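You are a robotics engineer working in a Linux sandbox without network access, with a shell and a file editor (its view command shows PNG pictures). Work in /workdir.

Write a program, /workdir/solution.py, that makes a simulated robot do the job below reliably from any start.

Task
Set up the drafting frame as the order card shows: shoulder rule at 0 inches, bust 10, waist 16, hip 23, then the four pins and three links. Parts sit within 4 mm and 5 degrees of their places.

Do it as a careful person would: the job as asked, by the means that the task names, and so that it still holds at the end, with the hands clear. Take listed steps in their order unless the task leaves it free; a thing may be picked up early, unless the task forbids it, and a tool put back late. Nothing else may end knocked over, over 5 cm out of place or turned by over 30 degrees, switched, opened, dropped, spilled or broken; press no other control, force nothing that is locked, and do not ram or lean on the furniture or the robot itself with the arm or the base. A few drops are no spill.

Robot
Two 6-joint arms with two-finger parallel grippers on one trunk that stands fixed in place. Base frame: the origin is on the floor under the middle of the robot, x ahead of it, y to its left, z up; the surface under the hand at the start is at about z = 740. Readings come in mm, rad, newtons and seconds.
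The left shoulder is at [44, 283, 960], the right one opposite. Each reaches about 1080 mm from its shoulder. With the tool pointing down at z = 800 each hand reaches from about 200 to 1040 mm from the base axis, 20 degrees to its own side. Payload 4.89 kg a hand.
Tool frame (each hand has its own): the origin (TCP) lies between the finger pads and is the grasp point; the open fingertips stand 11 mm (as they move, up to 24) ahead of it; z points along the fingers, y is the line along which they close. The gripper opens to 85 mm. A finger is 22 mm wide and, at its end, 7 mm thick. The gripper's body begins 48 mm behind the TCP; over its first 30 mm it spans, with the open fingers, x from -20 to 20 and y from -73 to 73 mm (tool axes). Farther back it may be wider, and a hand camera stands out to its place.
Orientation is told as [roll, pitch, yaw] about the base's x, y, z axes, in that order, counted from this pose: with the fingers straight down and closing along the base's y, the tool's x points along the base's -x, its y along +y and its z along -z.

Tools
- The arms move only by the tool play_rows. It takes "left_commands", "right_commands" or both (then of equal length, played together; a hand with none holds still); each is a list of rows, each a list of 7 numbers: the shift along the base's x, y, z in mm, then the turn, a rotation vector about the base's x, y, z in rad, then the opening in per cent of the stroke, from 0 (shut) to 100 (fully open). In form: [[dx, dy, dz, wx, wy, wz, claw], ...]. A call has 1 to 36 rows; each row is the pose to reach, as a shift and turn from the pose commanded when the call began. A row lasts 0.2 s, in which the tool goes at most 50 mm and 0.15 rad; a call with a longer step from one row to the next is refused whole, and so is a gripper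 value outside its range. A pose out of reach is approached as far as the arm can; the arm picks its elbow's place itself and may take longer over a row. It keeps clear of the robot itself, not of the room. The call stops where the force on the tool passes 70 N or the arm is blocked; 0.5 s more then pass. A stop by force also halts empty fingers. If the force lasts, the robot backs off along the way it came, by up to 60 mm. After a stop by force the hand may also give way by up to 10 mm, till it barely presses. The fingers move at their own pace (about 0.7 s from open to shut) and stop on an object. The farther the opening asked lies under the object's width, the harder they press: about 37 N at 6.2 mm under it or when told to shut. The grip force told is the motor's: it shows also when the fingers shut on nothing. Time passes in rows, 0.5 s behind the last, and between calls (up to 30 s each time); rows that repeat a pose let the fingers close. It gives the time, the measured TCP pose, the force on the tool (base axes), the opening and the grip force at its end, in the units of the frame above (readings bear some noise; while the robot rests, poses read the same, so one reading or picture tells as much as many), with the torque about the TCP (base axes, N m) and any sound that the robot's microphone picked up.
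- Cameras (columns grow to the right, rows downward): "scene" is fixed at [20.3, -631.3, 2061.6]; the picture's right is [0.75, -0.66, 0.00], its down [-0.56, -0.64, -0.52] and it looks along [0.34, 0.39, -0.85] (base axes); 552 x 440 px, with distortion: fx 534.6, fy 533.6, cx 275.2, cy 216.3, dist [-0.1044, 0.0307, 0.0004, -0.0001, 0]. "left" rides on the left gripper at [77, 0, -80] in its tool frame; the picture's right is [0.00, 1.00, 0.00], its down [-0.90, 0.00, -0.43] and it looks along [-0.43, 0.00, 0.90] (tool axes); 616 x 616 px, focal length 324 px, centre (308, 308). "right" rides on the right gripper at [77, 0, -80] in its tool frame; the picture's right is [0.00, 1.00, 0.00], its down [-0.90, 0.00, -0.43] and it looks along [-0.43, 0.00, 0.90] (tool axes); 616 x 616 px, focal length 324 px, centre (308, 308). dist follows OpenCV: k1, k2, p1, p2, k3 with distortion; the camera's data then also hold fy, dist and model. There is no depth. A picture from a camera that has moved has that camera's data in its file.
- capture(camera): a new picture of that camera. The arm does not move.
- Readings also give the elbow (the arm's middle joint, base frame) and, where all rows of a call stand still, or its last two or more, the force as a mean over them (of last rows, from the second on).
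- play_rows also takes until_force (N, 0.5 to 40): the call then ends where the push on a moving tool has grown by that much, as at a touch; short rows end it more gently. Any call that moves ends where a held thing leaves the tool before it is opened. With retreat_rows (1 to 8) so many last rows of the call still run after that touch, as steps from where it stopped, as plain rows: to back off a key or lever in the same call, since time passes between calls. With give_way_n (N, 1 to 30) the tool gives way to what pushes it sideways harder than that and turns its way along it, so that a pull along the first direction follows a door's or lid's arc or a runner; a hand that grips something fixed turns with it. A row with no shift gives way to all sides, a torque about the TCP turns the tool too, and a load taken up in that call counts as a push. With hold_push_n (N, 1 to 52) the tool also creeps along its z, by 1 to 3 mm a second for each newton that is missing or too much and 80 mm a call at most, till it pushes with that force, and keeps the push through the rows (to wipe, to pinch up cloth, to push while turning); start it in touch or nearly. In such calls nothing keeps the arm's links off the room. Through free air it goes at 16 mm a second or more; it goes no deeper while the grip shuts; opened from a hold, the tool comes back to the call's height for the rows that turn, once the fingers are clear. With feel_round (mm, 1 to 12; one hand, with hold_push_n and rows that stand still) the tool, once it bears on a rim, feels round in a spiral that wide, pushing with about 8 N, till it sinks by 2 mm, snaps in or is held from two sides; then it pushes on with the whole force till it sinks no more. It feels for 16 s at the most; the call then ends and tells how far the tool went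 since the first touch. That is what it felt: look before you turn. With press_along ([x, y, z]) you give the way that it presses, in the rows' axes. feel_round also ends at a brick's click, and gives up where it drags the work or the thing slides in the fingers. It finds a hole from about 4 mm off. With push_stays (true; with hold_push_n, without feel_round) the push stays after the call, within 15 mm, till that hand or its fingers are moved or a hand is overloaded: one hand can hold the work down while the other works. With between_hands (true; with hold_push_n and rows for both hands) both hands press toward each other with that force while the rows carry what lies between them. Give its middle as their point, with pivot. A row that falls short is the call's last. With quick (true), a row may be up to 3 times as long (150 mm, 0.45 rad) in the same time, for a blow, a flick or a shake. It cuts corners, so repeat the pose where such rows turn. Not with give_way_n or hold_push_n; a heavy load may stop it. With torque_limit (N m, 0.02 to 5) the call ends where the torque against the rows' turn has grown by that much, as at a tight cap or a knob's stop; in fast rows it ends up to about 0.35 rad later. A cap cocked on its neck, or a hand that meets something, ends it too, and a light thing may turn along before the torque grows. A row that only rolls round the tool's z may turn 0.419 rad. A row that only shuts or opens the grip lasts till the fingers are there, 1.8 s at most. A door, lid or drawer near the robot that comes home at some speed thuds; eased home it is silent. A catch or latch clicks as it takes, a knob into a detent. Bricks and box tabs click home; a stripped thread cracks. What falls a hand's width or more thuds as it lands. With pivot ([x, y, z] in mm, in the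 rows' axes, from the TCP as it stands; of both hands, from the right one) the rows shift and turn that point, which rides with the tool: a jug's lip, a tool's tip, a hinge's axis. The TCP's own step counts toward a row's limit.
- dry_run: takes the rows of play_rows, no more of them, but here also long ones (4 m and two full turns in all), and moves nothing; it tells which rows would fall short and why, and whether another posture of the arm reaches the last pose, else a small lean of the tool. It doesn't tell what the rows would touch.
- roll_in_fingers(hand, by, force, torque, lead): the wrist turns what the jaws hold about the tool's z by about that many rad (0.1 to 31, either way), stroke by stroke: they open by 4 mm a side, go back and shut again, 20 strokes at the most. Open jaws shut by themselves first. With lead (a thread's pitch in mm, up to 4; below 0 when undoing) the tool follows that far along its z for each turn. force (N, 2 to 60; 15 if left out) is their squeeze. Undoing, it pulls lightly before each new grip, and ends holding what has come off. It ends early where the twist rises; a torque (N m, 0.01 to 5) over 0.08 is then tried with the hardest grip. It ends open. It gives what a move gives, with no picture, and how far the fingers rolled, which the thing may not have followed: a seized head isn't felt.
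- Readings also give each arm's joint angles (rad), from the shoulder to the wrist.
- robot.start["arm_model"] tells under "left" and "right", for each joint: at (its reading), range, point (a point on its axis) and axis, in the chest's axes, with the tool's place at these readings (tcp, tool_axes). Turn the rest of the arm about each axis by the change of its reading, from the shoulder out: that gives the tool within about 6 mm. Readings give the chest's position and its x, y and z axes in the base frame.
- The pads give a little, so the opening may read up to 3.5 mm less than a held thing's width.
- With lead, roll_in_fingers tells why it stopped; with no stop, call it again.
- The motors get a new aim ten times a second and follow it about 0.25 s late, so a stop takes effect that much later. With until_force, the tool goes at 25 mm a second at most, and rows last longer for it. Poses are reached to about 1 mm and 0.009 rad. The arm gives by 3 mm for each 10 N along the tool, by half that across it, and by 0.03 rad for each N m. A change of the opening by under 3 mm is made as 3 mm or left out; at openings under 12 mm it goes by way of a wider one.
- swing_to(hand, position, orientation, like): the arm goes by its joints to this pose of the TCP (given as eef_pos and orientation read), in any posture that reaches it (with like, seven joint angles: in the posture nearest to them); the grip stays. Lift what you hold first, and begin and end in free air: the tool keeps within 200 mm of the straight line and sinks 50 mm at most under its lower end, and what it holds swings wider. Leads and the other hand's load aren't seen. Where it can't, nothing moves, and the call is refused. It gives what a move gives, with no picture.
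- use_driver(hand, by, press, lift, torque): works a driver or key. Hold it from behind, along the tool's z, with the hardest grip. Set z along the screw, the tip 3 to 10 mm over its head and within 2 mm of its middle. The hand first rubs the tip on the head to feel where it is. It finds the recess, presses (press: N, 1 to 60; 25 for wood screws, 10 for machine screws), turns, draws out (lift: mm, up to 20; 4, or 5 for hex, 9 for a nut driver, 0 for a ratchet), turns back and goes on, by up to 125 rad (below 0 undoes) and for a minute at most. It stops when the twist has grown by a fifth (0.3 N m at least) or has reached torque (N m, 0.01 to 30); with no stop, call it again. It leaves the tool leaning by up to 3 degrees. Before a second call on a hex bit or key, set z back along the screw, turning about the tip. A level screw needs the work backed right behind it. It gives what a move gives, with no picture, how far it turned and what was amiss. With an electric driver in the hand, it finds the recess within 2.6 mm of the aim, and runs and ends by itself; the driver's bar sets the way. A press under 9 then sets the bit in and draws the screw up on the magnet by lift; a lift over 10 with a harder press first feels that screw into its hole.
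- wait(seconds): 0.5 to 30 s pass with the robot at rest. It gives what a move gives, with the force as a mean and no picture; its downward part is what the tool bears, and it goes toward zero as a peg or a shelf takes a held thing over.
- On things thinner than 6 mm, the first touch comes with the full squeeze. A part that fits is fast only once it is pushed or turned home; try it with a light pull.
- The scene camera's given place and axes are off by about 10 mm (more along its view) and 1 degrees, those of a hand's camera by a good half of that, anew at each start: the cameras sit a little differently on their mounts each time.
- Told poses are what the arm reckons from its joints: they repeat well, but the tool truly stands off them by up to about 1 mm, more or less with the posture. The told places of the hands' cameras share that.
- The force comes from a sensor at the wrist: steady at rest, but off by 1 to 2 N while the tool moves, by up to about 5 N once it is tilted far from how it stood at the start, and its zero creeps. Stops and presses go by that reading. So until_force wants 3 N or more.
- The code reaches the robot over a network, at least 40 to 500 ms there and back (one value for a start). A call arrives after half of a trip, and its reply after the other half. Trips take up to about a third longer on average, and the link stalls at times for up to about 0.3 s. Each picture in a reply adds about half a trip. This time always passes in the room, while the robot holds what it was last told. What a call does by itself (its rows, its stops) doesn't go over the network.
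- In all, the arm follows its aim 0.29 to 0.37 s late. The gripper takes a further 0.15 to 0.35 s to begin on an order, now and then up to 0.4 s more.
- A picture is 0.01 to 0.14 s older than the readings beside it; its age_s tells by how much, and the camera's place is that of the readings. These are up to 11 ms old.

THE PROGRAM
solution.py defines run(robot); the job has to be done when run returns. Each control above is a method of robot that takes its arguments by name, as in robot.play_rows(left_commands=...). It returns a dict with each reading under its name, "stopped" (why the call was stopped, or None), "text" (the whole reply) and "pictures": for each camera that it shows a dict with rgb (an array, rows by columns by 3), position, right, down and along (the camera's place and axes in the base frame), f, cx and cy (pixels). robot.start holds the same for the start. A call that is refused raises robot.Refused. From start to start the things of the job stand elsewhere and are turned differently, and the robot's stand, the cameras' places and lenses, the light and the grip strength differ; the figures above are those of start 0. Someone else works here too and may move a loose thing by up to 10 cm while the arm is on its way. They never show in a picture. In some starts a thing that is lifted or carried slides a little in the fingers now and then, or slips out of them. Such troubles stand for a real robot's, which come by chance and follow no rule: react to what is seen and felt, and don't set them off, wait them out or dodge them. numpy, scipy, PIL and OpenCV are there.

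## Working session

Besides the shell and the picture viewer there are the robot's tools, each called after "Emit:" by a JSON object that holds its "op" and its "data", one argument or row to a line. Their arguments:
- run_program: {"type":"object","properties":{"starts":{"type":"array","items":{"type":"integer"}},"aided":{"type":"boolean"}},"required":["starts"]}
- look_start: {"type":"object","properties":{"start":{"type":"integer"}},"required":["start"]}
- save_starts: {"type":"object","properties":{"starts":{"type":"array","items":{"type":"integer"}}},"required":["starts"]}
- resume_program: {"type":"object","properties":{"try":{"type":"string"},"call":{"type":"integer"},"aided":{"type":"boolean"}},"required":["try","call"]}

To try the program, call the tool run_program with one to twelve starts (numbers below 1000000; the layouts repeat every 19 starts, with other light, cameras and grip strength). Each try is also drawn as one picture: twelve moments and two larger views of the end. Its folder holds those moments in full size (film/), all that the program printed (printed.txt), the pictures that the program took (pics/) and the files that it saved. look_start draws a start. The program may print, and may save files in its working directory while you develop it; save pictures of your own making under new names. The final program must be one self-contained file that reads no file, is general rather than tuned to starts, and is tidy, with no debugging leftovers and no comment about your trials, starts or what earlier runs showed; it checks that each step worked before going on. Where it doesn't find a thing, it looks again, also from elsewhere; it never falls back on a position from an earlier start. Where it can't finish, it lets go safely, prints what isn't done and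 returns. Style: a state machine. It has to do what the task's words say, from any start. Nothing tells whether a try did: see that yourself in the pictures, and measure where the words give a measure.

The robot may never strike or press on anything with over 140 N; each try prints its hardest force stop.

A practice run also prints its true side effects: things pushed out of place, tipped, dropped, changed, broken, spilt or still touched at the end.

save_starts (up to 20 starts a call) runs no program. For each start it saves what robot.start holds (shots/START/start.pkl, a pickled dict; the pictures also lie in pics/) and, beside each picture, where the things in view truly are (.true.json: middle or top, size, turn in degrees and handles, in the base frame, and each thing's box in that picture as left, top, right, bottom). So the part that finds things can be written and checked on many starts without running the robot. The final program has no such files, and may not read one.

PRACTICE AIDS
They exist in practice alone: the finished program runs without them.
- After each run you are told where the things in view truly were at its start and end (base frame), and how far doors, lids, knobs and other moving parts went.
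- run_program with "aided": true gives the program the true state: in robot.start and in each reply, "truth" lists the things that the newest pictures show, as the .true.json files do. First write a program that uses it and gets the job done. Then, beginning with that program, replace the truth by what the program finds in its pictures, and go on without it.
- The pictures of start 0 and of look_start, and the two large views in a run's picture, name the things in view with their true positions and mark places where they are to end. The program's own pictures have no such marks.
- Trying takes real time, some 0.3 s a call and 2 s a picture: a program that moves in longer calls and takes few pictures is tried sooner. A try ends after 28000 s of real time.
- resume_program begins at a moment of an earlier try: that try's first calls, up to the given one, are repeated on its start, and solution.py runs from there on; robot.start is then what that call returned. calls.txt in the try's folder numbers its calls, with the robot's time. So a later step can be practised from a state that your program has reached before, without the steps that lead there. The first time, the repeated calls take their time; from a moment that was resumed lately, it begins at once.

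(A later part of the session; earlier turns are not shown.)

```bash
cd /workdir && cat src/f_job.py
```

```text
# ------------------------------------------------------------------ the job

class State(Enum):
    SURVEY = auto()
    CALIBRATE = auto()
    CHOOSE = auto()
    FIND = auto()
    PLAN = auto()
    NUDGE = auto()
    APPROACH = auto()
    GRASP = auto()
    CARRY = auto()
    ALIGN = auto()
    LOWER = auto()
    RELEASE = auto()
    VERIFY = auto()
    STRAIGHTEN = auto()
    INSPECT = auto()
    RECOVER = auto()
    FINISH = auto()


# After a mishap in any other state the frame may have been disturbed.
HARMLESS = (State.SURVEY, State.CALIBRATE, State.FIND, State.PLAN, State.APPROACH, State.INSPECT)


class Mishap(Exception):
    """A step did not go as it should."""


class Step:
    """One line of the order card.  A pin's step takes whichever pin is best to get."""

    def __init__(self, name, kind, rules, part, site):
        self.name, self.kind, self.rules, self.part, self.site = f"{name} {kind}", kind, rules, part, site
        self.done = False
        self.last_seen = None
        self.shunned, self.nudged = [], []
        self.mishaps = self.fumbles = 0


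# The views from which a camera is calibrated: range, yaw, lean and roll.
CALIBRATION_VIEWS = ((190, -1.3, 0.3, 0.0), (190, -0.5, 0.2, -0.3), (230, 0.0, 0.45, 0.0), (140, 0.0, 0.0, 0.0),
                     (190, 0.0, 0.1, 0.0), (260, 0.6, 0.3, 0.3), (190, 1.3, 0.3, 0.0))
# How far to one side a part is aimed in each try to put it in.
SIDESTEPS = (0.0, 0.0, 1.6, -1.6, 3.0, -3.0)
# How far from its pin a rule is pinched in each try to straighten it.
PINCH_PLACES = (0.0, -45.0, 45.0, -90.0)
MOST_MISHAPS = 21
MOST_FUMBLES = 3
MOST_SKEW = 2.2
HOVER = 6.0


class Job:
    def __init__(self, robot):
        self.robot = robot
        self.bench = Bench()
        self.arms = {side: Arm(robot, side) for side in ("right", "left")}
        self.planner = Planner(self.bench, self.arms)
        self.arm = self.arms["left"]
        self.steps = [Step(name, "rule", {name}, rule, functools.partial(self.rule_site, name))
                      for name, rule in self.bench.rules.items()]
        self.steps += [Step(name, "pin", {name}, None, functools.partial(self.pin_site, name))
                       for name in self.bench.rules]
        self.steps += [Step(name, "link", set(ends[:2]), self.bench.links[name],
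                            functools.partial(self.link_site, *ends)) for name, *ends in LINK_ORDER]
        self.step = self.part = self.move = self.held = self.target = None
        self.final, self.trusted = False, True
        self.doubts = []
        self.pinches = dict.fromkeys(self.bench.rules, 0)
        self.tries = self.other_mishaps = 0

    def run(self):
        state = State.SURVEY
        while state is not State.FINISH:
            try:
                state = getattr(self, state.name.lower())()
            except Exception as trouble:
                print(f"{self.step.name if self.step else state.name.lower()}: {trouble}")
                self.trusted &= state in HARMLESS
                state = State.RECOVER
        self.finish()

    # Where the parts belong

    def rule_site(self, name):
        within = shift(STUD_X[0] - RULE_STUD_HOLES[0], station_y(RULE_INCHES[name]), RULE_SIZE[2] / 2)
        return Site(self.bench.board.pose @ within, self.bench.board, STUD_HEIGHT)

    def pin_site(self, name):
        rule = self.bench.rules[name]
        return Site(rule.pose @ shift(PIN_PLACES[name], 0, RULE_SIZE[2] / 2 + PIN_COLLAR),
                    rule, PIN_SHORT - PIN_COLLAR)

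    def link_site(self, first, second, layer):
        start, end = (place_of(self.pin_site(name).pose) for name in (first, second))
        pose = shift(*(start + end) / 2) @ spin("z", np.arctan2(*(end - start)[1::-1]))
        rise = LINK_SEAT + layer * LINK_HEIGHT
        return Site(raised(pose, rise + LINK_HEIGHT / 2), None, PIN_LONG - rise)

    def skew(self, name):
        """How far the play on the studs has let a rule's pin hole swing aside."""
        rule = self.bench.rules[name]
        if not rule.placed:
            return 0.0
        return abs(moved(inverse(self.rule_site(name).pose) @ rule.pose, (PIN_PLACES[name], 0, 0))[1])

    def rule_to_straighten(self):
        return next((name for name, count in self.pinches.items()
                     if count < len(PINCH_PLACES) and self.skew(name) > MOST_SKEW), None)

    # Moving and looking

    def check(self, stopped):
        if stopped:
            raise Mishap(stopped)

    def travel(self, goal):
        carried = (self.part, self.held) if self.held is not None else ()
        way = self.planner.route(self.arm, goal, *carried)
        if way is None:
            raise Mishap("no free way")
        self.check(self.arm.follow(way, *((28.0, 0.1) if carried else ())))

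    def descend(self, tool):
        """Feel the way in with open fingers, from a pose behind that of the grip."""
        arm = self.arm
        self.check(arm.go(tool @ shift(z=-38)))
        if arm.feel(tool, 6):
            if distance(arm.pose(), tool) > 3:
                raise Mishap("the fingers met something on the way down")
            arm.go(placed_at(tool, place_of(arm.pose())) @ shift(z=-1))

    def park(self):
        self.travel(placed_at(DOWN, self.arm.base + (300, 220 * self.arm.sign, 20)))

    def use(self, arm):
        """Change arms.  They measure a little differently, so all poses go along with the board's."""
        change = np.eye(4)
        if arm is not self.arm:
            self.park()
            self.arm = arm
            if arm.board is not None:
                change = arm.board @ inverse(self.bench.board.pose)
                for thing in self.bench.things():
                    thing.pose = None if thing.pose is None else change @ thing.pose
        return change

    def look_at(self, target, range_, *angles):
        """A list with the view of a target, or an empty one where the arm cannot get there."""
        pose = self.arm.view_pose(np.asarray(target), range_, *angles)
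        if pose is None or self.planner.route(self.arm, pose) is None:
            return []
        self.arm.opening = FULL_GAP
        self.travel(pose)
        return [self.arm.look()]

    def look_across(self, target):
        """A slanting view of a target, at right angles to the hand's present one."""
        yaw = self.arm.yaw_and_tilt(self.arm.pose())[0]
        outward = np.arctan2(*(target - self.arm.base)[1::-1])
        return self.look_at(target, 190, yaw + np.pi / 2 * (1 if yaw < outward else -1), 12 * DEGREE)

    def views_of(self, spot):
        """Views of a place from two sides, taken by the nearer arm."""
        self.use(max(self.arms.values(), key=lambda arm: 150 * (arm is self.arm)
                     - np.linalg.norm(arm.base[:2] - spot[:2])))
        spot = np.array([*spot[:2], self.bench.table() + 15])
        return [view for way in (1, -1) for view in self.look_at(spot + way * np.array([-65, 55, 0]), 270)]

    def views_of_scale(self, board):
        """Views of both ends of the board's scale, the arm's own end last."""
        ends = moved(board, [(-110, 240 * way, 0) for way in (-self.arm.sign, self.arm.sign)])
        return [view for end in ends for view in self.look_at(end, 200)]

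    def scan(self, spot, step):
        """Look around a place for the part that a step needs."""
        views = self.views_of(spot)
        if views:
            self.bench.update_slabs(views, spot, step.part)
            if step.kind == "pin":
                self.bench.update_pins(views, spot)

    # Measuring

    def follow_board(self):
        """If the board has been pushed aside, take all along that has been put on it."""
        bench, old = self.bench, self.bench.board.pose
        new = bench.find_board(self.views_of_scale(old), old)
        change = np.eye(4) if new is None else raised(new, old[2, 3] - new[2, 3]) @ inverse(old)
        ends = moved(old, [(0, y, 0) for y in SCALE_Y])
        if np.linalg.norm(moved(change, ends) - ends, axis=1).max() > 2.5:
            for thing in bench.things():
                if thing.placed or thing is bench.board:
                    thing.pose = change @ thing.pose
            for arm in self.arms.values():
                arm.board = change @ arm.board

    def measure_held(self, view, needed):
        """Find how the part sits between the fingers; it may have slid or turned on the pads.

        One picture tells little of depth.  So a rule or link is taken to keep its depth, and a pin
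        that is carried upright to slide mostly downward, unless the part has clearly turned.
        A pin that is held by its shaft can be hidden by the fingers.
        """
        if not -4.5 < self.arm.gap() - self.move.grip.width < 2:
            raise Mishap("the part is not between the fingers")
        tool, part = self.arm.pose(), self.part
        guess = tool @ self.held
        if part.kind == "pin":
            aside = np.cross(tool[:3, 1], place_of(guess) - view.eye)
            x, _, z = (aside * (1, 1, 8 if self.move.grip.for_fitting else 1)) @ tool[:3, :3]
            pivot = placed_at(tool @ spin("y", np.arctan2(-z, x)), place_of(guess))
            kept, loose = (2, 0.5, 0.03, 0.005, 0.004, 0.005), (4, 0.5, 0.4, 0.005, 0.15, 0.005)
            slides, turns, margin = (0, -4, 4), (0, -0.3, 0.3, -0.6, 0.6), 0.15
        else:
            pivot = tool @ shift(z=fingertip(self.move.grip.width) - 4)
            kept, loose = (3, 0.5, 0.3, 0.01, 0.02, 0.01), (5, 0.5, 2, 0.02, 0.05, 0.01)
            slides, turns, margin = range(-18, 19, 6), (0, -0.1, 0.1, -0.2, 0.2), 0.18
        blockers, evidence = self.bench.blockers([part]), part.shape.evidence
        best = fit(part.shape, [view], guess, kept, 3, blockers, pivot)
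        if part.kind == "pin" and not self.move.grip.for_fitting and best.seen() < 30:
            return
        for doubtful, spread, angles, gain in ((0.8, kept, [0], 0.08), (0.75, loose, turns, margin)):
            if evidence(best) < doubtful:
                other = max((fit(part.shape, [view], pivot @ shift(x) @ spin("y", turn) @ inverse(pivot) @ guess,
                                 spread, 4, blockers, pivot) for x in slides for turn in angles), key=evidence)
                if evidence(other) > evidence(best) + gain and other.seen() > 30 and distance(other.pose, guess) < 24:
                    best = other
        if evidence(best) > 0.8 * part.shape.enough:
            self.held = inverse(tool) @ best.pose
        elif needed and self.move.site.entry:
            raise Mishap("the part cannot be made out in the hand")

    def site_in(self, views, part, site, pose):
        """A part's pose on a site, put right by where the views show the thing that the site lies on."""
        if not site.entry:
            return pose
        points = moved(pose, key_points(part))
        point = points[np.argmin(np.linalg.norm(points - views[0].eye, axis=1))]
        anchor = site.anchor or min(self.bench.rules.values(),
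                                    key=lambda rule: abs(moved(inverse(rule.pose), point)[1]))
        blockers = self.bench.part_boxes([anchor, part])
        blockers += part.shape.boxes(pose if self.held is None else self.arm.pose() @ self.held)
        found = fit(anchor.shape, views, anchor.pose, (2, 2, 0.7, 0.003, 0.003, 0.006), 6, blockers,
                    pivot=placed_at(anchor.pose, point))
        if found.seen() < 15 or found.support() < 0.4:
            raise Mishap(f"the {anchor.name} is not where it was")
        change = found.pose @ inverse(anchor.pose)
        if part.kind == "rule":
            return levelled(change @ pose)
        return shift(*(moved(change, point) - point)) @ pose

    def note_skew(self, name, views):
        """Take note of how a rule is turned on its studs, if the views show that."""
        rule, middle = self.bench.rules[name], shift(np.mean(RULE_STUD_HOLES))
        studs = self.rule_site(name).pose @ middle
        found = self.bench.refit(rule, views, rule.pose, (1, 1, 0.7, 0.003, 0.003, 0.02), 7, pivot=studs)
        if found.seen() > 60 and found.support() > 0.5:
            x, y, _ = moved(inverse(studs) @ found.pose, (PIN_PLACES[name], 0, 0))
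            rule.pose = studs @ spin("z", np.arctan2(y, x)) @ inverse(middle)
            for step in self.steps:
                if step.done and step.kind != "rule" and name in step.rules:
                    step.part.pose = step.site().pose

    def is_seated(self, part, views, goal):
        """Whether a part fits the views on its seat, and no better above it."""
        evidence, aside = part.shape.evidence, 0.5 if part.kind == "pin" else 2.0
        down, *others = (self.bench.refit(part, views, raised(goal, height),
                                          (aside, aside, rise, rise / 150, rise / 100, 0.01), 4)
                         for height, rise in ((0, 0.1), (0, 3.0), (9, 3.0)))
        other = max(others, key=evidence)
        found = other if evidence(other) > evidence(down) + 0.06 else down
        beside, above = misfit(part, found.pose, goal)
        needed, allowed = (0.55, 2.5) if part.kind == "pin" else (0.45, 4.0)
        return evidence(found) > needed and beside < allowed and -6.5 < above < 4.5

    def is_still_seated(self, step, views):
        """Whether the part of a step that is done lies on its site; a rule may well be seen without the scale."""
        goal = step.part.pose
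        if step.kind != "rule":
            with contextlib.suppress(Mishap):
                goal = self.site_in(views, step.part, step.site(), goal)
        return self.is_seated(step.part, views, goal)

    def tool_at_target(self):
        """The tool's pose that puts the part on its target, as it now sits in the fingers."""
        tool, grip = self.target @ inverse(self.held), self.move.grip
        if not self.planner.can_put(self.arm, self.part, raised(tool, grip.short), grip.width):
            raise Mishap("it sits too much askew in the fingers")
        return tool

    def sidestep(self, pose):
        """The aim of the present try: aside from a pose in the way that the pictures tell least about."""
        side, tool = SIDESTEPS[self.tries], self.arm.pose()
        if self.part.kind == "link":
            near, far = key_points(self.part)
            return pose @ shift(near[0]) @ spin("z", side / (far[0] - near[0])) @ shift(-near[0])
        return shift(*(0.8 * side * unit(tool[:3, 0] * (1, 1, 0)))) @ pose

    # The states

    def survey(self):
        """Find the board roughly, by its cloth."""
        views = [View(self.robot.start["pictures"][side], FULL_GAP) for side in self.arms]
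        self.use(self.arms["right"])
        for x, y in ((700, 0), (620, -250), (620, 200), (800, -100)):
            views += self.look_at((x, y, NOMINAL_TABLE), 430, 0.0, 0.0)
            self.bench.board.pose = self.bench.spot_cloth(views)
            if self.bench.board.pose is not None:
                return State.CALIBRATE
        raise Mishap("the board was not found")
< truncated lines 315-341 >
...((step for step in self.steps if not step.done), None)
        if self.step is None:
            return State.FINISH if self.trusted else State.INSPECT
        return State.PLAN if self.candidates() else State.FIND

    def candidates(self):
        parts = self.bench.pins if self.step.kind == "pin" else [self.step.part]
        return [part for part in parts if part.pose is not None and not part.placed]

    def find(self):
        """Look where the part was last seen, then where such parts lie, then all over the table.

        A rule or link that shows only at the edge of the views is looked at again from above.
        """
        step, board = self.step, self.bench.board.pose
        home = moved(board, (0, 480, 0) if step.kind == "rule" else (-20, -490, 0))
        first = home if step.last_seen is None else step.last_seen
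        others = [moved(board, (x, y, 0)) for x in (-140, 90) for y in range(-750, 751, 250)]
        others.sort(key=lambda spot: np.linalg.norm(spot - first))
        for spot in [first] + [home] * (first is not home) + others:
            self.scan(spot, step)
            if step.kind != "pin" and self.candidates() and np.linalg.norm((place_of(step.part.pose) - spot)[:2]) > 170:
                spot, step.part.pose = place_of(step.part.pose), None
                self.scan(spot, step)
            if self.candidates():
                return State.PLAN
        step.mishaps += MOST_MISHAPS // 3
        self.bench.empty_places = []
        raise Mishap("it was not found")

    def plan(self):
        """Choose the part, the arm, the grip, and the place to bring it to; or else nudge the part.

        A frame that is not trusted is inspected first.  A link that would hinder that is laid aside,
        and so is one that lies rolled, for it is hard to tell how it then sits in the fingers.
        """
        step, goal = self.step, self.step.site()
        if step.mishaps > MOST_MISHAPS:
            return State.FINISH
        in_the_way = (step.kind == "link" and not self.trusted
                      and self.bench.room_to_pins(step.part, step.part.pose) < 25)
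        if not (self.trusted or in_the_way):
            return State.INSPECT
        lay_aside = in_the_way or (step.kind == "link" and abs(step.part.pose[2, 1]) > np.sin(8 * DEGREE))
        parts = sorted(self.candidates(), key=lambda part: -abs(part.pose[2, 2]))
        plans = []
        for part in parts:
            if not plans or abs(part.pose[2, 2]) > 0.7:
                plans += [(move, part) for move in [self.planner.plan(part, goal, step.shunned, lay_aside)] if move]
        self.move, self.part = min(plans, key=lambda plan: plan[0].cost + 0.5 * (plan[0].arm is not self.arm),
                                   default=(None, parts[-1 - step.mishaps % len(parts)]))
        step.last_seen = place_of(self.part.pose)
        if (self.move is None or step.fumbles >= MOST_FUMBLES) and self.bench.lies_free(self.part):
            return State.NUDGE
        if self.move is None:
            raise Mishap("there is no way to take it to its place")
        self.final = self.move.site is goal
        change = self.use(self.move.arm)
        self.move = self.move._replace(pick=change @ self.move.pick, place=change @ self.move.place)
        return State.APPROACH

    def nudge(self):
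        """Push or drag a part into the open with shut fingers, then look for it anew."""
        step = self.step
        self.move, step.fumbles, self.trusted = None, 0, False
        nudge = self.planner.nudge(self.part, step.nudged)
        if nudge is None:
            raise Mishap("the fingers cannot get at it")
        arm, way, step.last_seen = nudge
        step.nudged.append(step.last_seen)
        change = self.use(arm)
        way = [change @ tool for tool in way]
        arm.opening = 0.0
        self.travel(raised(way[0], 45))
        self.check(arm.go(raised(way[0], 16)))
        dragged = self.part.kind != "pin"
        touched = arm.feel(raised(way[0], -6 * dragged), 4)
        way = [raised(tool, arm.commanded()[2, 3] - way[0][2, 3] + (touched and not dragged)) for tool in way]
        if not dragged:
            arm.follow(way, 5.0, 0.03, until_force=15)
        elif touched:
            arm.follow(way, 5.0, 0.03, hold_push_n=6)
        arm.go(raised(arm.commanded(), 45), speed=15)
        self.part.pose = self.part = None
        step.mishaps += 1
        return State.FIND

    def approach(self):
        """Come close, and see whether the part is still there."""
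        arm, part, grip = self.arm, self.part, self.move.grip
        arm.opening = grip.gap
        self.travel(self.move.pick @ grip.pose @ shift(z=-48))
        found = self.bench.refit_at_rest(part, [arm.look()], part.pose, 5)
        if part.shape.evidence(found) < part.shape.enough:
            self.bench.empty_places.append(place_of(part.pose))
            raise Mishap("it is no longer where it was")
        moved_by = distance(found.pose, part.pose)
        self.move = self.move._replace(pick=found.pose @ inverse(part.pose) @ self.move.pick)
        part.pose = found.pose
        if moved_by < 3:
            return State.GRASP
        self.step.mishaps += 1
        if self.step.mishaps > MOST_MISHAPS or not self.planner.can_take(arm, part, self.move.pick @ grip.pose, grip):
            return State.PLAN
        return State.GRASP if moved_by < 8 and part.kind == "pin" else State.APPROACH

    def grasp(self):
        arm, part, grip = self.arm, self.part, self.move.grip
        self.step.fumbles += 1
        self.descend(self.move.pick @ grip.pose)
        arm.set_gap(0)
        if arm.gap() < 1.5:
            self.bench.empty_places.append(place_of(part.pose))
        if not -4.5 < arm.gap() - grip.width < 2:
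            raise Mishap("the fingers did not close on it")
        self.held, part.pose = inverse(arm.pose()) @ self.move.pick, None
        self.held[1, 3] = inverse(grip.pose)[1, 3]
        self.check(arm.go(raised(arm.commanded(), 26), speed=8))
        self.measure_held(arm.look(), needed=part.kind != "pin")
        self.tries = self.step.fumbles = 0
        return State.CARRY

    def carry(self):
        self.target = self.move.place
        self.travel(raised(self.tool_at_target(), self.move.site.entry + HOVER + 4))
        return State.ALIGN

    def align(self):
        """Bring the part over its site, going by pictures that show both."""
        arm, site = self.arm, self.move.site
        for look in range(5):
            view = arm.look()
            self.measure_held(view, needed=True)
            self.target = self.sidestep(self.site_in([view], self.part, site, self.move.place))
            hover = raised(self.target, site.entry + HOVER)
            beside, above = misfit(self.part, arm.pose() @ self.held, hover)
            tilt = np.linalg.norm(turn_between(arm.pose() @ self.held, hover))
            if not site.entry or (beside < 0.6 + 0.15 * look and abs(above) < 5 and tilt < 0.03):
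                return State.LOWER
            self.check(arm.settle(raised(self.tool_at_target(), site.entry + HOVER),
                                  moved(self.held, key_points(self.part)), 0.5))
        raise Mishap("it could not be brought over its place")

    def lower(self):
        """Lower the part until it bears, and see how deep it has gone.

        A pin that has missed stands on the rim of its hole, which tells how far it is from the camera.
        """
        arm, site = self.arm, self.move.site
        height = (arm.pose() @ self.held)[2, 3] - self.target[2, 3]
        start = arm.commanded()
        arm.go(raised(start, -height - 2), speed=2.5, until_force=6)
        view = arm.look()
        self.measure_held(view, needed=False)
        beside, above = misfit(self.part, arm.pose() @ self.held, self.target)
        allowed = (0.3 + 0.05 * self.tries) * site.entry + 0.5 * self.move.grip.short
        if not site.entry or (above < allowed and beside < 3.5):
            return State.RELEASE
        if self.part.kind == "pin" and abs(above - site.entry) < 4:
            self.held = inverse(arm.pose()) @ along_sight(view, arm.pose() @ self.held, site.entry - above)
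        self.tries += 1
        arm.go(start, speed=8)
        if self.tries == len(SIDESTEPS):
            raise Mishap("it does not go in")
        return State.ALIGN

    def release(self):
        """Stop pressing, so that the fingers drag nothing along, then open and draw back."""
        arm = self.arm
        self.part.pose, self.held = arm.pose() @ self.held, None
        self.step.last_seen = place_of(self.part.pose)
        arm.go(raised(arm.commanded(), max(arm.pose()[2, 3] - arm.commanded()[2, 3], 0) + 1.2))
        arm.set_gap(self.move.grip.gap)
        arm.go(raised(arm.commanded(), 50), speed=15)
        return State.VERIFY

    def verify(self):
        """See that the part lies on its site; in doubt, look from a second side.

        The whole frame is to be inspected before the first link and after the last.
        """
        part, views = self.part, [self.arm.look()]
        self.step.mishaps += not self.final
        if not self.move.site.entry:
            found = self.bench.refit_at_rest(part, views, part.pose, 5)
            if part.shape.evidence(found) < part.shape.enough:
                raise Mishap("it does not lie where it was put")
            part.pose = found.pose
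            return State.PLAN
        site, seat = self.move.site, self.move.place
        if not self.is_seated(part, views, self.site_in(views, part, site, seat)):
            views += self.look_across(place_of(seat))
            if not self.is_seated(part, views, self.site_in(views, part, site, seat)):
                raise Mishap("it is not seated")
        part.pose = seat
        if not self.final:
            return State.PLAN
        self.step.part, self.step.done, part.placed = part, True, True
        for name in self.step.rules:
            self.note_skew(name, views)
        if sum(not step.done for step in self.steps) in (0, len(LINK_ORDER)):
            self.trusted = False
        return State.CHOOSE

    def straighten(self):
        """Close the fingers round a rule that has swung on its studs, which pushes it back into line."""
        name = self.rule_to_straighten()
        place = PIN_PLACES[name] + PINCH_PLACES[self.pinches[name]]
        self.pinches[name] += 1
        pinch = self.planner.pinch(self.bench.rules[name], self.rule_site(name).pose, place)
        if pinch is None:
            raise Mishap(f"the {name} rule cannot be reached")
        arm, grip = pinch
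        self.use(arm)
        tool = self.rule_site(name).pose @ grip.pose
        arm.opening = grip.gap
        self.travel(tool @ shift(z=-48))
        self.descend(tool)
        arm.set_gap(grip.width - 3)
        arm.set_gap(grip.gap)
        arm.go(raised(arm.commanded(), 50), speed=15)
        self.note_skew(name, [arm.look()])
        return State.CHOOSE

    def inspect(self):
        """Look over the frame.  A part that is amiss is put in anew, unless another one lies on it."""
        self.trusted, self.doubts = True, []
        self.follow_board()
        amiss = []
        for side in (self.arm.sign, -self.arm.sign):
            views = self.views_of(moved(self.bench.board.pose, (70, 165 * side, 0)))
            for step in self.steps:
                if not (views and step.done and side * moved(inverse(self.bench.board.pose),
                                                             place_of(step.part.pose))[1] > 0):
                    continue
                if step.kind == "rule":
                    self.note_skew(*step.rules, views)
                if not (step.kind == "pin" and self.bears_others(step) or self.is_still_seated(step, views)
                        or self.is_still_seated(step, self.look_across(place_of(step.part.pose)) + views)):
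                    amiss.append(step)
        for step in sorted(amiss, key=self.steps.index, reverse=True):
            step.mishaps += 1
            if self.bears_others(step) or step.mishaps > MOST_MISHAPS:
                self.doubts.append(f"the {step.name} may not be seated")
            else:
                step.done, step.part.placed, step.part.pose = False, False, None
                self.scan(step.last_seen, step)
        return State.CHOOSE

    def bears_others(self, step):
        return any(other.done and other.rules & step.rules for other in self.steps[self.steps.index(step) + 1:])

    def recover(self):
        """After a mishap: get the hand free and empty, and look for the part anew."""
        try:
            self.free_hand()
        except Exception as trouble:
            print(f"recover: {trouble}")
        self.held = None
        if self.step is None or self.step.done:
            self.other_mishaps += 1
            if self.other_mishaps > MOST_MISHAPS // 2:
                return State.FINISH
            return State.SURVEY if self.bench.board.pose is None else State.CALIBRATE
        if self.move is not None:
            self.step.shunned.append((self.move.arm.side, self.move.grip.pose))
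        if self.part is not None:
            self.part.pose = None
        self.part = self.move = None
        self.step.mishaps += 1
        return State.FINISH if self.step.mishaps > MOST_MISHAPS else State.FIND

    def free_hand(self):
        """Put a held part back where it was taken, or else down where it is; then open and rise."""
        arm = self.arm
        if self.held is not None and arm.gap() > 1.5:
            tool = self.move.pick @ self.move.grip.pose
            sunk = (moved(self.move.pick, outline_points(self.part))[:, 2].min()
                    - moved(tool @ self.held, outline_points(self.part))[:, 2].min())
            way = self.planner.route(arm, raised(tool, 24 + max(sunk, 0)), self.part, self.held)
            if way:
                arm.follow(way, 28.0, 0.1)
            if arm.gap() > 1.5:
                arm.go(raised(arm.commanded(), -100), speed=4, until_force=5)
                arm.go(raised(arm.commanded(), 1.2))
        if self.held is not None:
            self.step.last_seen = place_of(arm.pose() @ self.held)
        if arm.opening < arm.gap() + 2:
            arm.set_gap(min(max(arm.gap(), LINK_WIDTH) + 10, FULL_GAP))
        arm.go(raised(arm.commanded(), max(self.bench.table() + 110 - arm.commanded()[2, 3], 1)), speed=15)

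    def finish(self):
        """Take the hand away and tell what is left undone."""
        try:
            self.park()
        except Exception as trouble:
            print(f"The arm stays where it is: {trouble}")
        left = [step.name for step in self.steps if not step.done] + self.doubts
        left += [f"the {name} rule lies askew" for name in self.bench.rules if self.skew(name) > 4]
        print("Not done: " + ", ".join(left) if left else "The drafting frame is set up.")


def run(robot):
    Job(robot).run()
```

```bash
cd /workdir && sed -n 312,345p src/f_job.py; cat src/e_plan.py
```

```text
            if self.bench.board.pose is not None:
                return State.CALIBRATE
        raise Mishap("the board was not found")

    def calibrate(self):
        """Find how each hand's camera sits, and where that arm sees the board."""
        waiting = [arm for arm in self.arms.values() if arm.board is None]
        if not waiting:
            return State.CHOOSE
        self.use(waiting[0])
        arm, board = self.arm, self.bench.board.pose
        spot = moved(board, (10 + 15 * self.other_mishaps, 140 * arm.sign, 0))
        views = [view for angles in CALIBRATION_VIEWS for view in self.look_at(spot, *angles)]
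        arm.correction, spot[2], error = calibrate(views, spot)
        if error > 0.8:
            raise Mishap("the camera could not be calibrated")
        ends = self.views_of_scale(board)
        rough = self.bench.find_board(views + ends, placed_at(board, (*place_of(board)[:2], spot[2])))
        if rough is None:
            raise Mishap("the board's scale was not found")
        fine = self.bench.find_board(ends, rough)
        self.bench.board.pose = arm.board = rough if fine is None else raised(fine, rough[2, 3] - fine[2, 3])
        return State.CALIBRATE

    def choose(self):
        """Take up the next line of the order card."""
        self.step = self.part = self.move = None
        if self.rule_to_straighten():
            return State.STRAIGHTEN
        self.step = next((step for step in self.steps if not step.done), None)
        if self.step is None:
            return State.FINISH if self.trusted else State.INSPECT
        return State.PLAN if self.candidates() else State.FIND


# ------------------------------------------------------------------ planning

# A grip is the tool's pose in the part's frame, with the opening on the way in and out.
# Only a grip that lets the camera see the holes can be used to fit a part in its place.
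# Where the fingers stand out under the part, it has to be let go so much short of its seat,
# and a part that was taken on edge is let go so far rolled.
Grip = namedtuple("Grip", "pose width gap cost for_fitting short roll", defaults=[0.0, 0.0])

# A site is a pose for a part, the thing by which it is found, and how far the part sinks in.
Site = namedtuple("Site", "pose anchor entry")

Move = namedtuple("Move", "cost arm grip pick site place")

STAGING_COST = 6.0
VEER = 18 * DEGREE


def low_corner(width, lean):
    """The pad's lowest corner from the TCP, in a level frame with the camera on its -x side."""
    return moved(pointing_down(0, lean), (PAD_HALF * np.sign(lean), 0, fingertip(width)))


def grips_across(part, holds):
    """Grips across a rule or link at holds (x, yaw, lean, cost, for_fitting), more or less deep and wide."""
    half = part.shape.half
    width = 2 * half[1]
    grips = []
    for (x, yaw, lean, cost, for_fitting), (clear, room, extra) in itertools.product(
            holds, ((1.5, 16, 0.0), (1.5, 8, 1.0), (3.5, 12, 1.0), (5.0, 8, 2.5))):
        corner = low_corner(width, lean)
        tool = shift(x - fingertip(width) * np.sin(lean), 0, clear - half[2] - corner[2])
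        grips.append(Grip(tool @ pointing_down(yaw, lean), width, width + room, cost + extra, for_fitting))
    return grips


def slab_grips(part):
    if part.kind == "rule":
        near = RULE_STUD_HOLES[0] + 85
        holds = [(near, 0, 0, 0.0, True), (near + 14, 0, 0, 0.6, True), (near - 14, 0, 0, 0.8, True)]
        holds += [(x, yaw, 0, 1.0 + abs(x) / 100, False) for x in (0, -45, 45, -90, 90) for yaw in (0, np.pi)]
    else:
        holds = [(min(0, from_end - part.shape.half[0]), 0, lean * DEGREE, cost, True)
                 for from_end, lean, cost in ((95, 0, 0.0), (105, -12, 0.6), (119, -22, 1.4), (70, 0, 0.8))]
        holds += [(x, 0, 0, 1.0 + abs(x) / 100, False) for x in (0, 30, 60)]
    return grips_across(part, holds)


def rolled_grips(part):
    """Upright grips that only shift a rule or link which has rolled onto an edge; let go, it falls flat."""
    x, y, z = part.shape.half
    roll = np.arctan2(part.pose[2, 1], part.pose[2, 2])
    if abs(roll) < 8 * DEGREE:
        return []
    width, depth = np.abs(spin("x", roll)[1:3, 1:3]) @ (y, z) * (2, 1)
    let_go = np.clip(roll, -50 * DEGREE, 50 * DEGREE)
    grips = []
    for share, yaw, (clear, room, cost) in itertools.product(
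            (0, -0.3, 0.3, -0.6, 0.6), (0, np.pi), ((1.5, 14, 2.0), (4.0, 8, 3.5))):
        tool = shift(share * x) @ spin("x", -roll) @ shift(z=fingertip(width) + clear - depth) @ pointing_down(yaw)
        hand, margins = hand_points(round(width + room))
        lowest = min((moved(spin("x", let_go) @ tool, hand)[:, 2] - margins).min() - 0.5,
                     moved(spin("x", let_go), outline_points(part))[:, 2].min())
        grips.append(Grip(tool, width, width + room, cost + 2 * abs(share), False, -lowest - z, let_go))
    return [grip for grip in grips if grip.short < 30]


def pin_grips():
    """Grips on the collar: from above, leaning for more reach, and aslant for a lying pin."""
    width, low = 2 * PIN_RADIUS, 1.3 - PIN_COLLAR
    holds = [(0, (x, 0, low), 0.15 * abs(x)) for x in (0, -4, 4)] + [(0, (0, 0, low + 3.5), 2.0)]
    holds += [(lean, (-5 * np.sign(lean), 0, low), cost)
              for lean, cost in ((15, 1.0), (26, 1.8), (-15, 2.0), (-26, 4.0))]
    holds += [(-60, (4.0 + 0.8 * step, 0, -8.0 - 0.5 * step), 4.0 + 0.8 * step) for step in range(3)]
    grips = []
    for (lean, corner, cost), (room, extra) in itertools.product(holds, ((16, 0.0), (8, 1.0))):
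        tool = shift(*(corner - low_corner(width, lean * DEGREE))) @ pointing_down(0, lean * DEGREE)
        grips.append(Grip(tool, width, width + room, cost + extra, lean > -45, max(0.0, low - corner[2])))
    return grips


def lying_pin_grips():
    """Grips that only shift a lying or leaning pin: across its collar or a shaft, or from end to end.

    Where there is little room, the fingers open less and dip less far below the pin's axis.
    """
    length, middle = PIN_LONG + PIN_SHORT, (PIN_LONG - PIN_SHORT) / 2
    holds = [(2 * PIN_RADIUS, shift(x), abs(x) / 5) for x in (0, -7, 7)]
    holds += [(2 * PIN_RADIUS, spin("y", lean * DEGREE), 1.0 + abs(lean) / 20) for lean in (-40, -20, 20, 40)]
    holds += [(PIN_SHAFT, shift(x) @ spin("y", np.sign(x) * lean * DEGREE), cost + lean / 20)
              for x, cost in ((20, 4.0), (-19, 5.5)) for lean in (0, 20, 40)]
    holds += [(length, shift(middle, y) @ spin("z", np.pi / 2), 3.0 + abs(y) / 5) for y in (0, -5, 5)]
    manners = ((5.5, 14, 0.0), (5.5, 7, 1.0), (2.0, 10, 1.5), (-0.5, 10, 4.0))
    grips = []
    for (width, frame, cost), (dip, room, extra), yaw in itertools.product(holds, manners, (0, np.pi)):
        if dip > 0 or width == 2 * PIN_RADIUS:
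            tool = spin("y", -np.pi / 2) @ frame @ shift(z=fingertip(width) - dip) @ pointing_down(yaw)
            grips.append(Grip(tool, width, width + room, cost + extra, False, 9 * abs(frame[0, 2])))
    return grips


def grips_on(part):
    """The usual grips on a part, and those that only serve to get it out of the way in which it lies."""
    if part.kind == "pin":
        return pin_grips(), lying_pin_grips() if part.pose[2, 2] < 0.9 else []
    return slab_grips(part), rolled_grips(part)


def shoves(part, ahead):
    """Ways to shift a part with shut fingers: a pivot, a step from it, and fingertip poses with their costs.

    A pin is pushed from behind.  A rule or link is pressed from above, and dragged or swung about one end.
    """
    if part.kind == "pin":
        for angle in ahead + np.arange(16) * np.pi / 8:
            frame = shift(*place_of(part.pose)) @ spin("z", angle)
            x, y, z = moved(inverse(frame) @ part.pose, outline_points(part)).T
            tips = [(frame @ shift(x[(np.abs(y - aside) < 14) & (z > height)].min() - 15, aside, height),
                     cost + abs(aside) / 8)
                    for height, cost in ((-4.5, 0.0), (0.0, 0.5), (3.8, 1.5)) for aside in (0, -3, 3, -7, 7)]
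            yield from ((frame, (length, 0, 0, 0, 0, 0), tips) for length in (30, 55, 90, 130, 170, 210))
    else:
        frame, (end, _, top) = levelled(part.pose), part.shape.half
        for way in (-1, 1):
            tips = [(placed_at(frame, moved(part.pose, (way * x, 0, top))), cost)
                    for x, cost in ((end - 35, 0.0), (end - 70, 1.0))]
            yield from ((frame @ shift(-way * end), (0, 0, 0, 0, 0, turn), tips) for turn in (-0.4, -0.2, 0.2, 0.4))
            yield from ((frame, (length, 0, 0, 0, 0, 0), tips) for length in (-110, -60, 60, 110))


def like_poses(part, pose):
    """The poses that a part's symmetry makes alike."""
    count = {"rule": 1, "link": 2, "pin": 24}[part.kind]
    if part.kind == "pin" and abs(pose[2, 2]) < 0.7:
        across = unit(np.cross([0, 0, 1], pose[:3, 2]))
        pose = pose.copy()
        pose[:3, 0], pose[:3, 1] = np.cross(across, pose[:3, 2]), across
        count = 2
    return [pose @ spin("z", turn) for turn in np.arange(count) * 2 * np.pi / count]


def key_points(part):
    """The points of a part that have to meet studs, pins or a hole, in its own frame."""
    if part.kind == "pin":
        return np.array([(0, 0, -PIN_SHORT)])
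    x, _, z = part.shape.half
    xs = RULE_STUD_HOLES if part.kind == "rule" else (LINK_OVERHANG - x, x - LINK_OVERHANG)
    return np.array([(u, 0, -z) for u in xs])


def misfit(part, pose, goal):
    """How far a part's key points lie beside their places, and how far above them."""
    points = key_points(part)
    away = moved(pose, points) - moved(goal, points)
    if part.kind == "link":
        away -= np.outer(np.clip(away @ goal[:3, 0], -2, 2), goal[:3, 0])
    return np.linalg.norm(away[:, :2], axis=1).max(), away[:, 2].max()


def outline_points(part):
    """Points all over a part, in its own frame."""
    return np.vstack([moved(box.pose, surface_points(CORNERS.reshape(2, 2, 2, 3) * box.half, 8.0))
                      for box in part.shape.boxes(np.eye(4))])


def boxes_near(boxes, points, margin):
    low, high = points.min(axis=0) - margin, points.max(axis=0) + margin
    spans = [np.abs(box.pose[:3, :3]) @ box.half for box in boxes]
    return [box for box, span in zip(boxes, spans)
            if (box.pose[:3, 3] + span > low).all() and (box.pose[:3, 3] - span < high).all()]


def hand_is_clear(tool, gaps, boxes, wider):
    for gap in gaps:
        points, room = hand_points(round(gap))
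        points = moved(tool, points)
        if (depth_outside(boxes_near(boxes, points, 15), points, wider) < room).any():
            return False
    return True


class Planner:
    """Chooses arms, grips, stopping places and ways through the air."""

    def __init__(self, bench, arms):
        self.bench, self.arms = bench, arms

    def hold_at(self, arm, part, pose, grip, boxes):
        """The cheapest way for an arm to hold a part at a pose: (cost, the part's pose) or None."""
        options = []
        for like in like_poses(part, pose):
            tool = like @ grip.pose
            spare = min(arm.spare_reach(tool), arm.spare_reach(raised(tool, 55)))
            if spare > 6:
                options.append((1.5 * ramp(spare, 50, 6) + 0.1 * arm.posture(tool)[1] ** 2, like))
        best = None
        for cost, like in sorted(options, key=lambda option: option[0]):
            if best and cost > best[0]:
                break
            for wider, extra in ((4.0, 0.0), (0.7, 1.0)):
                if hand_is_clear(like @ grip.pose, (grip.gap, grip.width), boxes, wider):
                    best = min(best or (np.inf,), (cost + extra, like), key=lambda option: option[0])
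                    break
        return best

    def can_take(self, arm, part, tool, grip):
        return (arm.spare_reach(tool) > 6
                and hand_is_clear(tool, (grip.gap, grip.width), self.bench.obstacles([part]), 0.7))

    def can_put(self, arm, part, tool, width):
        """Whether a tool pose is safe, allowing for fingertips that touch down just before the part."""
        return (arm.spare_reach(tool) > -15
                and hand_is_clear(raised(tool, 6), (width,), self.bench.obstacles([part]), -1.0))

    def resting_sites(self, part):
        """Places on the board where a part can wait for another grip or for the other arm."""
        bench = self.bench
        if part.kind == "pin":
            wanted = [bench.rules[name].pose @ shift(x) for name, x in PIN_PLACES.items()]
            taken = wanted + [pin.pose for pin in bench.pins if pin.pose is not None]
            sites = [Site(pose, thing, PIN_SHORT - PIN_COLLAR) for thing, pose in bench.pin_holes()]
            sites += [Site(bench.board.pose @ shift(x, y, PIN_RADIUS) @ spin("z", yaw) @ spin("y", np.pi / 2), None, 0.0)
                      for x, y in ((-30, 165), (-30, -203)) for yaw in np.arange(8) * np.pi / 4]
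            return [site for site in sites if all(distance(site.pose, other) > 30 for other in taken)]
        sites = []
        for x, y in itertools.product((-50, 0, 50), (-150, -40, 60, 160)):
            pose = bench.board.pose @ shift(x, y) @ spin("z", np.pi / 2)
            heights = bench.floor_under(footprint(part, pose @ shift(y=-6)), [part])
            heights = np.maximum(heights, bench.floor_under(footprint(part, pose @ shift(y=6)), [part]))
            bearing = np.flatnonzero(heights > heights.max() - 1.5) / len(heights)
            rise = heights.max() - pose[2, 3]
            pose = raised(pose, rise + part.shape.half[2])
            if (bearing.min() < 0.38 and bearing.max() > 0.62 and rise < RULE_SIZE[2] + 2
                    and bench.room_to_pins(part, pose) > 30):
                sites += [Site(pose @ spin("z", turn), None, 0.0) for turn in (0, np.pi)[:1 + (part.kind == "rule")]]
        return sites

    def plan(self, part, goal, shunned=(), detour=False):
        """The first move of the cheapest chain of up to three that brings a part to its goal, or None.

        The move bears the cost of the whole chain.  Shunned grips have been tried without success.
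        With a detour, the part is put down on the way if that can be done.
        """
        boxes = self.bench.obstacles([part])
        usual, makeshift = grips_on(part)
        grips, sites = usual + makeshift, [goal, *self.resting_sites(part)]

        @functools.lru_cache(maxsize=None)
        def hold(number, side, kind, short):
            pose = part.pose if number is None else sites[number].pose @ spin("x", grips[kind].roll)
            found = self.hold_at(self.arms[side], part, raised(pose, short), grips[kind], boxes)
            return found and (found[0], raised(found[1], -short))

        def shunning(side, grip):
            return 0.25 * sum(1 + np.allclose(grip.pose, tried) for other, tried in shunned
                              if other == side and np.allclose(grip.pose[:3, :3], tried[:3, :3])) ** 2

        @functools.lru_cache(maxsize=None)
        def best_move(source, target):
            best = None
            kinds = np.argsort([grip.cost for grip in (grips if source is None else usual)])
            for kind, side in itertools.product(kinds, self.arms):
                grip = grips[kind]
                if (best and grip.cost > best.cost) or (target == 0 and not grip.for_fitting):
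                    continue
                pick = hold(source, side, kind, 0.0)
                place = pick and hold(target, side, kind, grip.short)
                if place:
                    cost = grip.cost + pick[0] + place[0] + distance(pick[1], place[1]) / 1000
                    cost += shunning(side, grip) if source is None else 0.0
                    if not best or cost < best.cost:
                        best = Move(cost, self.arms[side], grip, pick[1], sites[target], place[1])
            return best

        chains = []
        for stops in range(3):
            if chains and min(move.cost for move in chains) < STAGING_COST * stops + 3:
                break
            for way in itertools.permutations(range(1, len(sites)), stops):
                moves = list(itertools.takewhile(bool, map(best_move, (None, *way), (*way, 0))))
                if len(moves) > stops:
                    extra = STAGING_COST * (stops or 5 * detour)
                    chains.append(moves[0]._replace(cost=sum(move.cost for move in moves) + extra))
            if chains and stops:
                break
        return min(chains, key=lambda move: move.cost, default=None)

    def pinch(self, rule, pose, place):
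        """A grip near a place along a rule by which it can be pinched into a pose: (arm, grip) or None."""
        boxes = self.bench.obstacles([rule])
        grips = grips_across(rule, [(x, 0, 0, abs(x - place) / 100, False) for x in range(-10, 151, 20)])
        options = [(grip.cost + hold[0] + distance(pose, shift(*arm.base)) / 300, arm, grip)
                   for arm in self.arms.values() for grip in grips if grip.gap > grip.width + 10
                   for hold in [self.hold_at(arm, rule, pose, grip, boxes)] if hold]
        return min(options, key=lambda option: option[0])[1:] if options else None

    def crowding(self, part, motions):
        """How hemmed in a part would lie after some motions; without bounds if it had to climb on the way."""
        bench = self.bench
        if part.kind == "pin":
            bottom = place_of(part.pose)[None] - (0, 0, PIN_RADIUS)
        else:
            bottom = footprint(part, part.pose, narrower=2.5)
        points = np.array([moved(motion, bottom) for motion in motions])
        rise = (bench.floor_under(points.reshape(-1, 3), [part]).reshape(len(motions), -1) - points[..., 2]).max(axis=1)
        end = motions[-1] @ part.pose
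        x = moved(inverse(bench.board.pose), place_of(end))[0]
        if (rise - np.minimum.accumulate(rise)).max() > 2.5 or abs(x - 15) > BOARD_SIZE[0] / 2 + 25:
            return np.inf
        if part.kind == "pin":
            around = place_of(end) + [(u, v, 0) for u, v in itertools.product(np.linspace(-28, 28, 9), repeat=2)]
            steps = bench.floor_under(around, [part]) - (bottom[0, 2] + rise[-1])
            hemmed = 14 * np.mean(steps > 2.5) + 4 * np.mean(steps < -2.5)
        else:
            boxes, grips = bench.obstacles([part]), sorted(sum(grips_on(part), []), key=lambda grip: grip.cost)
            hemmed = next((grip.cost for grip in grips for arm in self.arms.values()
                           if self.hold_at(arm, part, end, grip, boxes)), 12.0)
        return hemmed + 3 * ramp(x, -100, -180)

    def nudge(self, part, tried):
        """The best way to shift a part into the open: the arm, its poses and the part's new place; or None.

        Ways are shunned that lead to places to which it was to go before, or that press it over an edge.
        """
        boxes, options = self.bench.obstacles([part]), []
        for pivot, step, tips in shoves(part, heading(self.bench.board.pose)):
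            length = abs(step[0]) + 2 * RULE_SIZE[0] * abs(step[5]) / 3
            motions = [pivot @ twist(share * np.array(step)) @ inverse(pivot)
                       for share in np.linspace(0, 1, int(length / 10) + 2)]
            end = place_of(motions[-1] @ part.pose)
            cost = self.crowding(part, motions) + length / 70 + 3 * sum(np.linalg.norm(end - old) < 25 for old in tried)
            for tip, extra in tips if cost < np.inf else ():
                floor = self.bench.floor_under(np.array([place_of(motion @ tip) for motion in motions]), [part])
                tipping = part.kind != "pin" and floor.min() < floor[0] - 4
                options.append((cost + extra + 6 * tipping, motions, tip, end))
        for _, motions, tip, end in sorted(options, key=lambda option: option[0]):
            for yaw in np.array([0, 2, 1, 3][:4 if part.kind == "pin" else 2]) * np.pi / 2:
                way = [motion @ tip @ shift(z=fingertip(0)) @ pointing_down(yaw) for motion in motions]
                spare, arm = max(((min(map(arm.spare_reach, (raised(way[0], 45), way[0], raised(way[-1], 45)))), arm)
                                  for arm in self.arms.values()), key=lambda option: option[0])
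                if spare > 6 and all(hand_is_clear(tool, [0], boxes, 0.3) for tool in way):
                    return arm, way, end
        return None

    def veers(self, part, poses, turn):
        """Choices of extra yaw for the start and the end of a carry.

        A long part travels askew to the board: should it fall, it cannot wedge beside a rule or in a gap.
        """
        if part is None or part.kind == "pin":
            return [(0.0, 0.0)]
        in_line = np.array([abs(np.sin(heading(pose) - heading(self.bench.board.pose))) < 0.3 for pose in poses])
        veer = in_line * np.copysign(VEER, turn) * (1, -1 if abs(turn) > 2 * VEER else 1)
        return [veer, -veer, 0 * veer][:3 if in_line.any() else 1]

    def route(self, arm, goal, part=None, held=None):
        """Poses that lead up, across and down to a goal, clear of all that is known; or None."""
        start = arm.commanded()
        points = hand_points(int(round(arm.gap() / 8) * 8))[0][::2]
        if part:
            points = np.vstack([points, moved(held, outline_points(part))])
        else:
            held = np.eye(4)
        boxes = self.bench.obstacles([part])
        (yaw_from, tilt_from), (yaw_to, tilt_to) = arm.yaw_and_tilt(start), arm.yaw_and_tilt(goal)
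        first, last = place_of(start @ held), place_of(goal @ held)
        count = int(max(np.linalg.norm(last - first) / 15, abs(yaw_to - yaw_from) / 0.1,
                        np.linalg.norm(tilt_to - tilt_from) / 0.1)) + 2
        inward = unit((arm.base - (first + last) / 2) * (1, 1, 0))
        clear = 9.0 if part else 25.0
        veers = self.veers(part if count > 5 else None, (start @ held, goal @ held), yaw_to - yaw_from)
        for veer, bulge, height in itertools.product(veers, (0, 50, 110, 180), (42, 55, 70, 90, 120)):
            stages = [(0.0, veer[0] * k / 3) for k in range(3) if veer[0]]
            stages += [(share, np.interp(share, (0, 1), veer)) for share in np.linspace(0, 1, count)]
            stages += [(1.0, veer[1] * k / 3) for k in (2, 1, 0) if veer[1]]
            way = []
            for number, (share, extra) in enumerate(stages):
                tool = (twist([0, 0, 0, *(tilt_from + share * (tilt_to - tilt_from))])
                        @ pointing_down(yaw_from + share * (yaw_to - yaw_from) + extra))
                place = first + share * (last - first) + bulge * np.sin(np.pi * share) * inward
                tool = placed_at(tool, place - place_of(tool @ held))
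                lift = max(0.0, self.bench.table() + height + (0 if part else 30) - moved(tool, points)[:, 2].min())
                tool = raised(tool, lift)
                swept, from_end = moved(tool, points), min(number, len(stages) - 1 - number)
                room = depth_outside(boxes_near(boxes, swept, clear), swept).min()
                if room < clear * min(1.0, 0.1 + from_end / 3) or (from_end and arm.spare_reach(tool) < 0):
                    break
                way.append(tool)
            else:
                return way + [goal]
        return None
```

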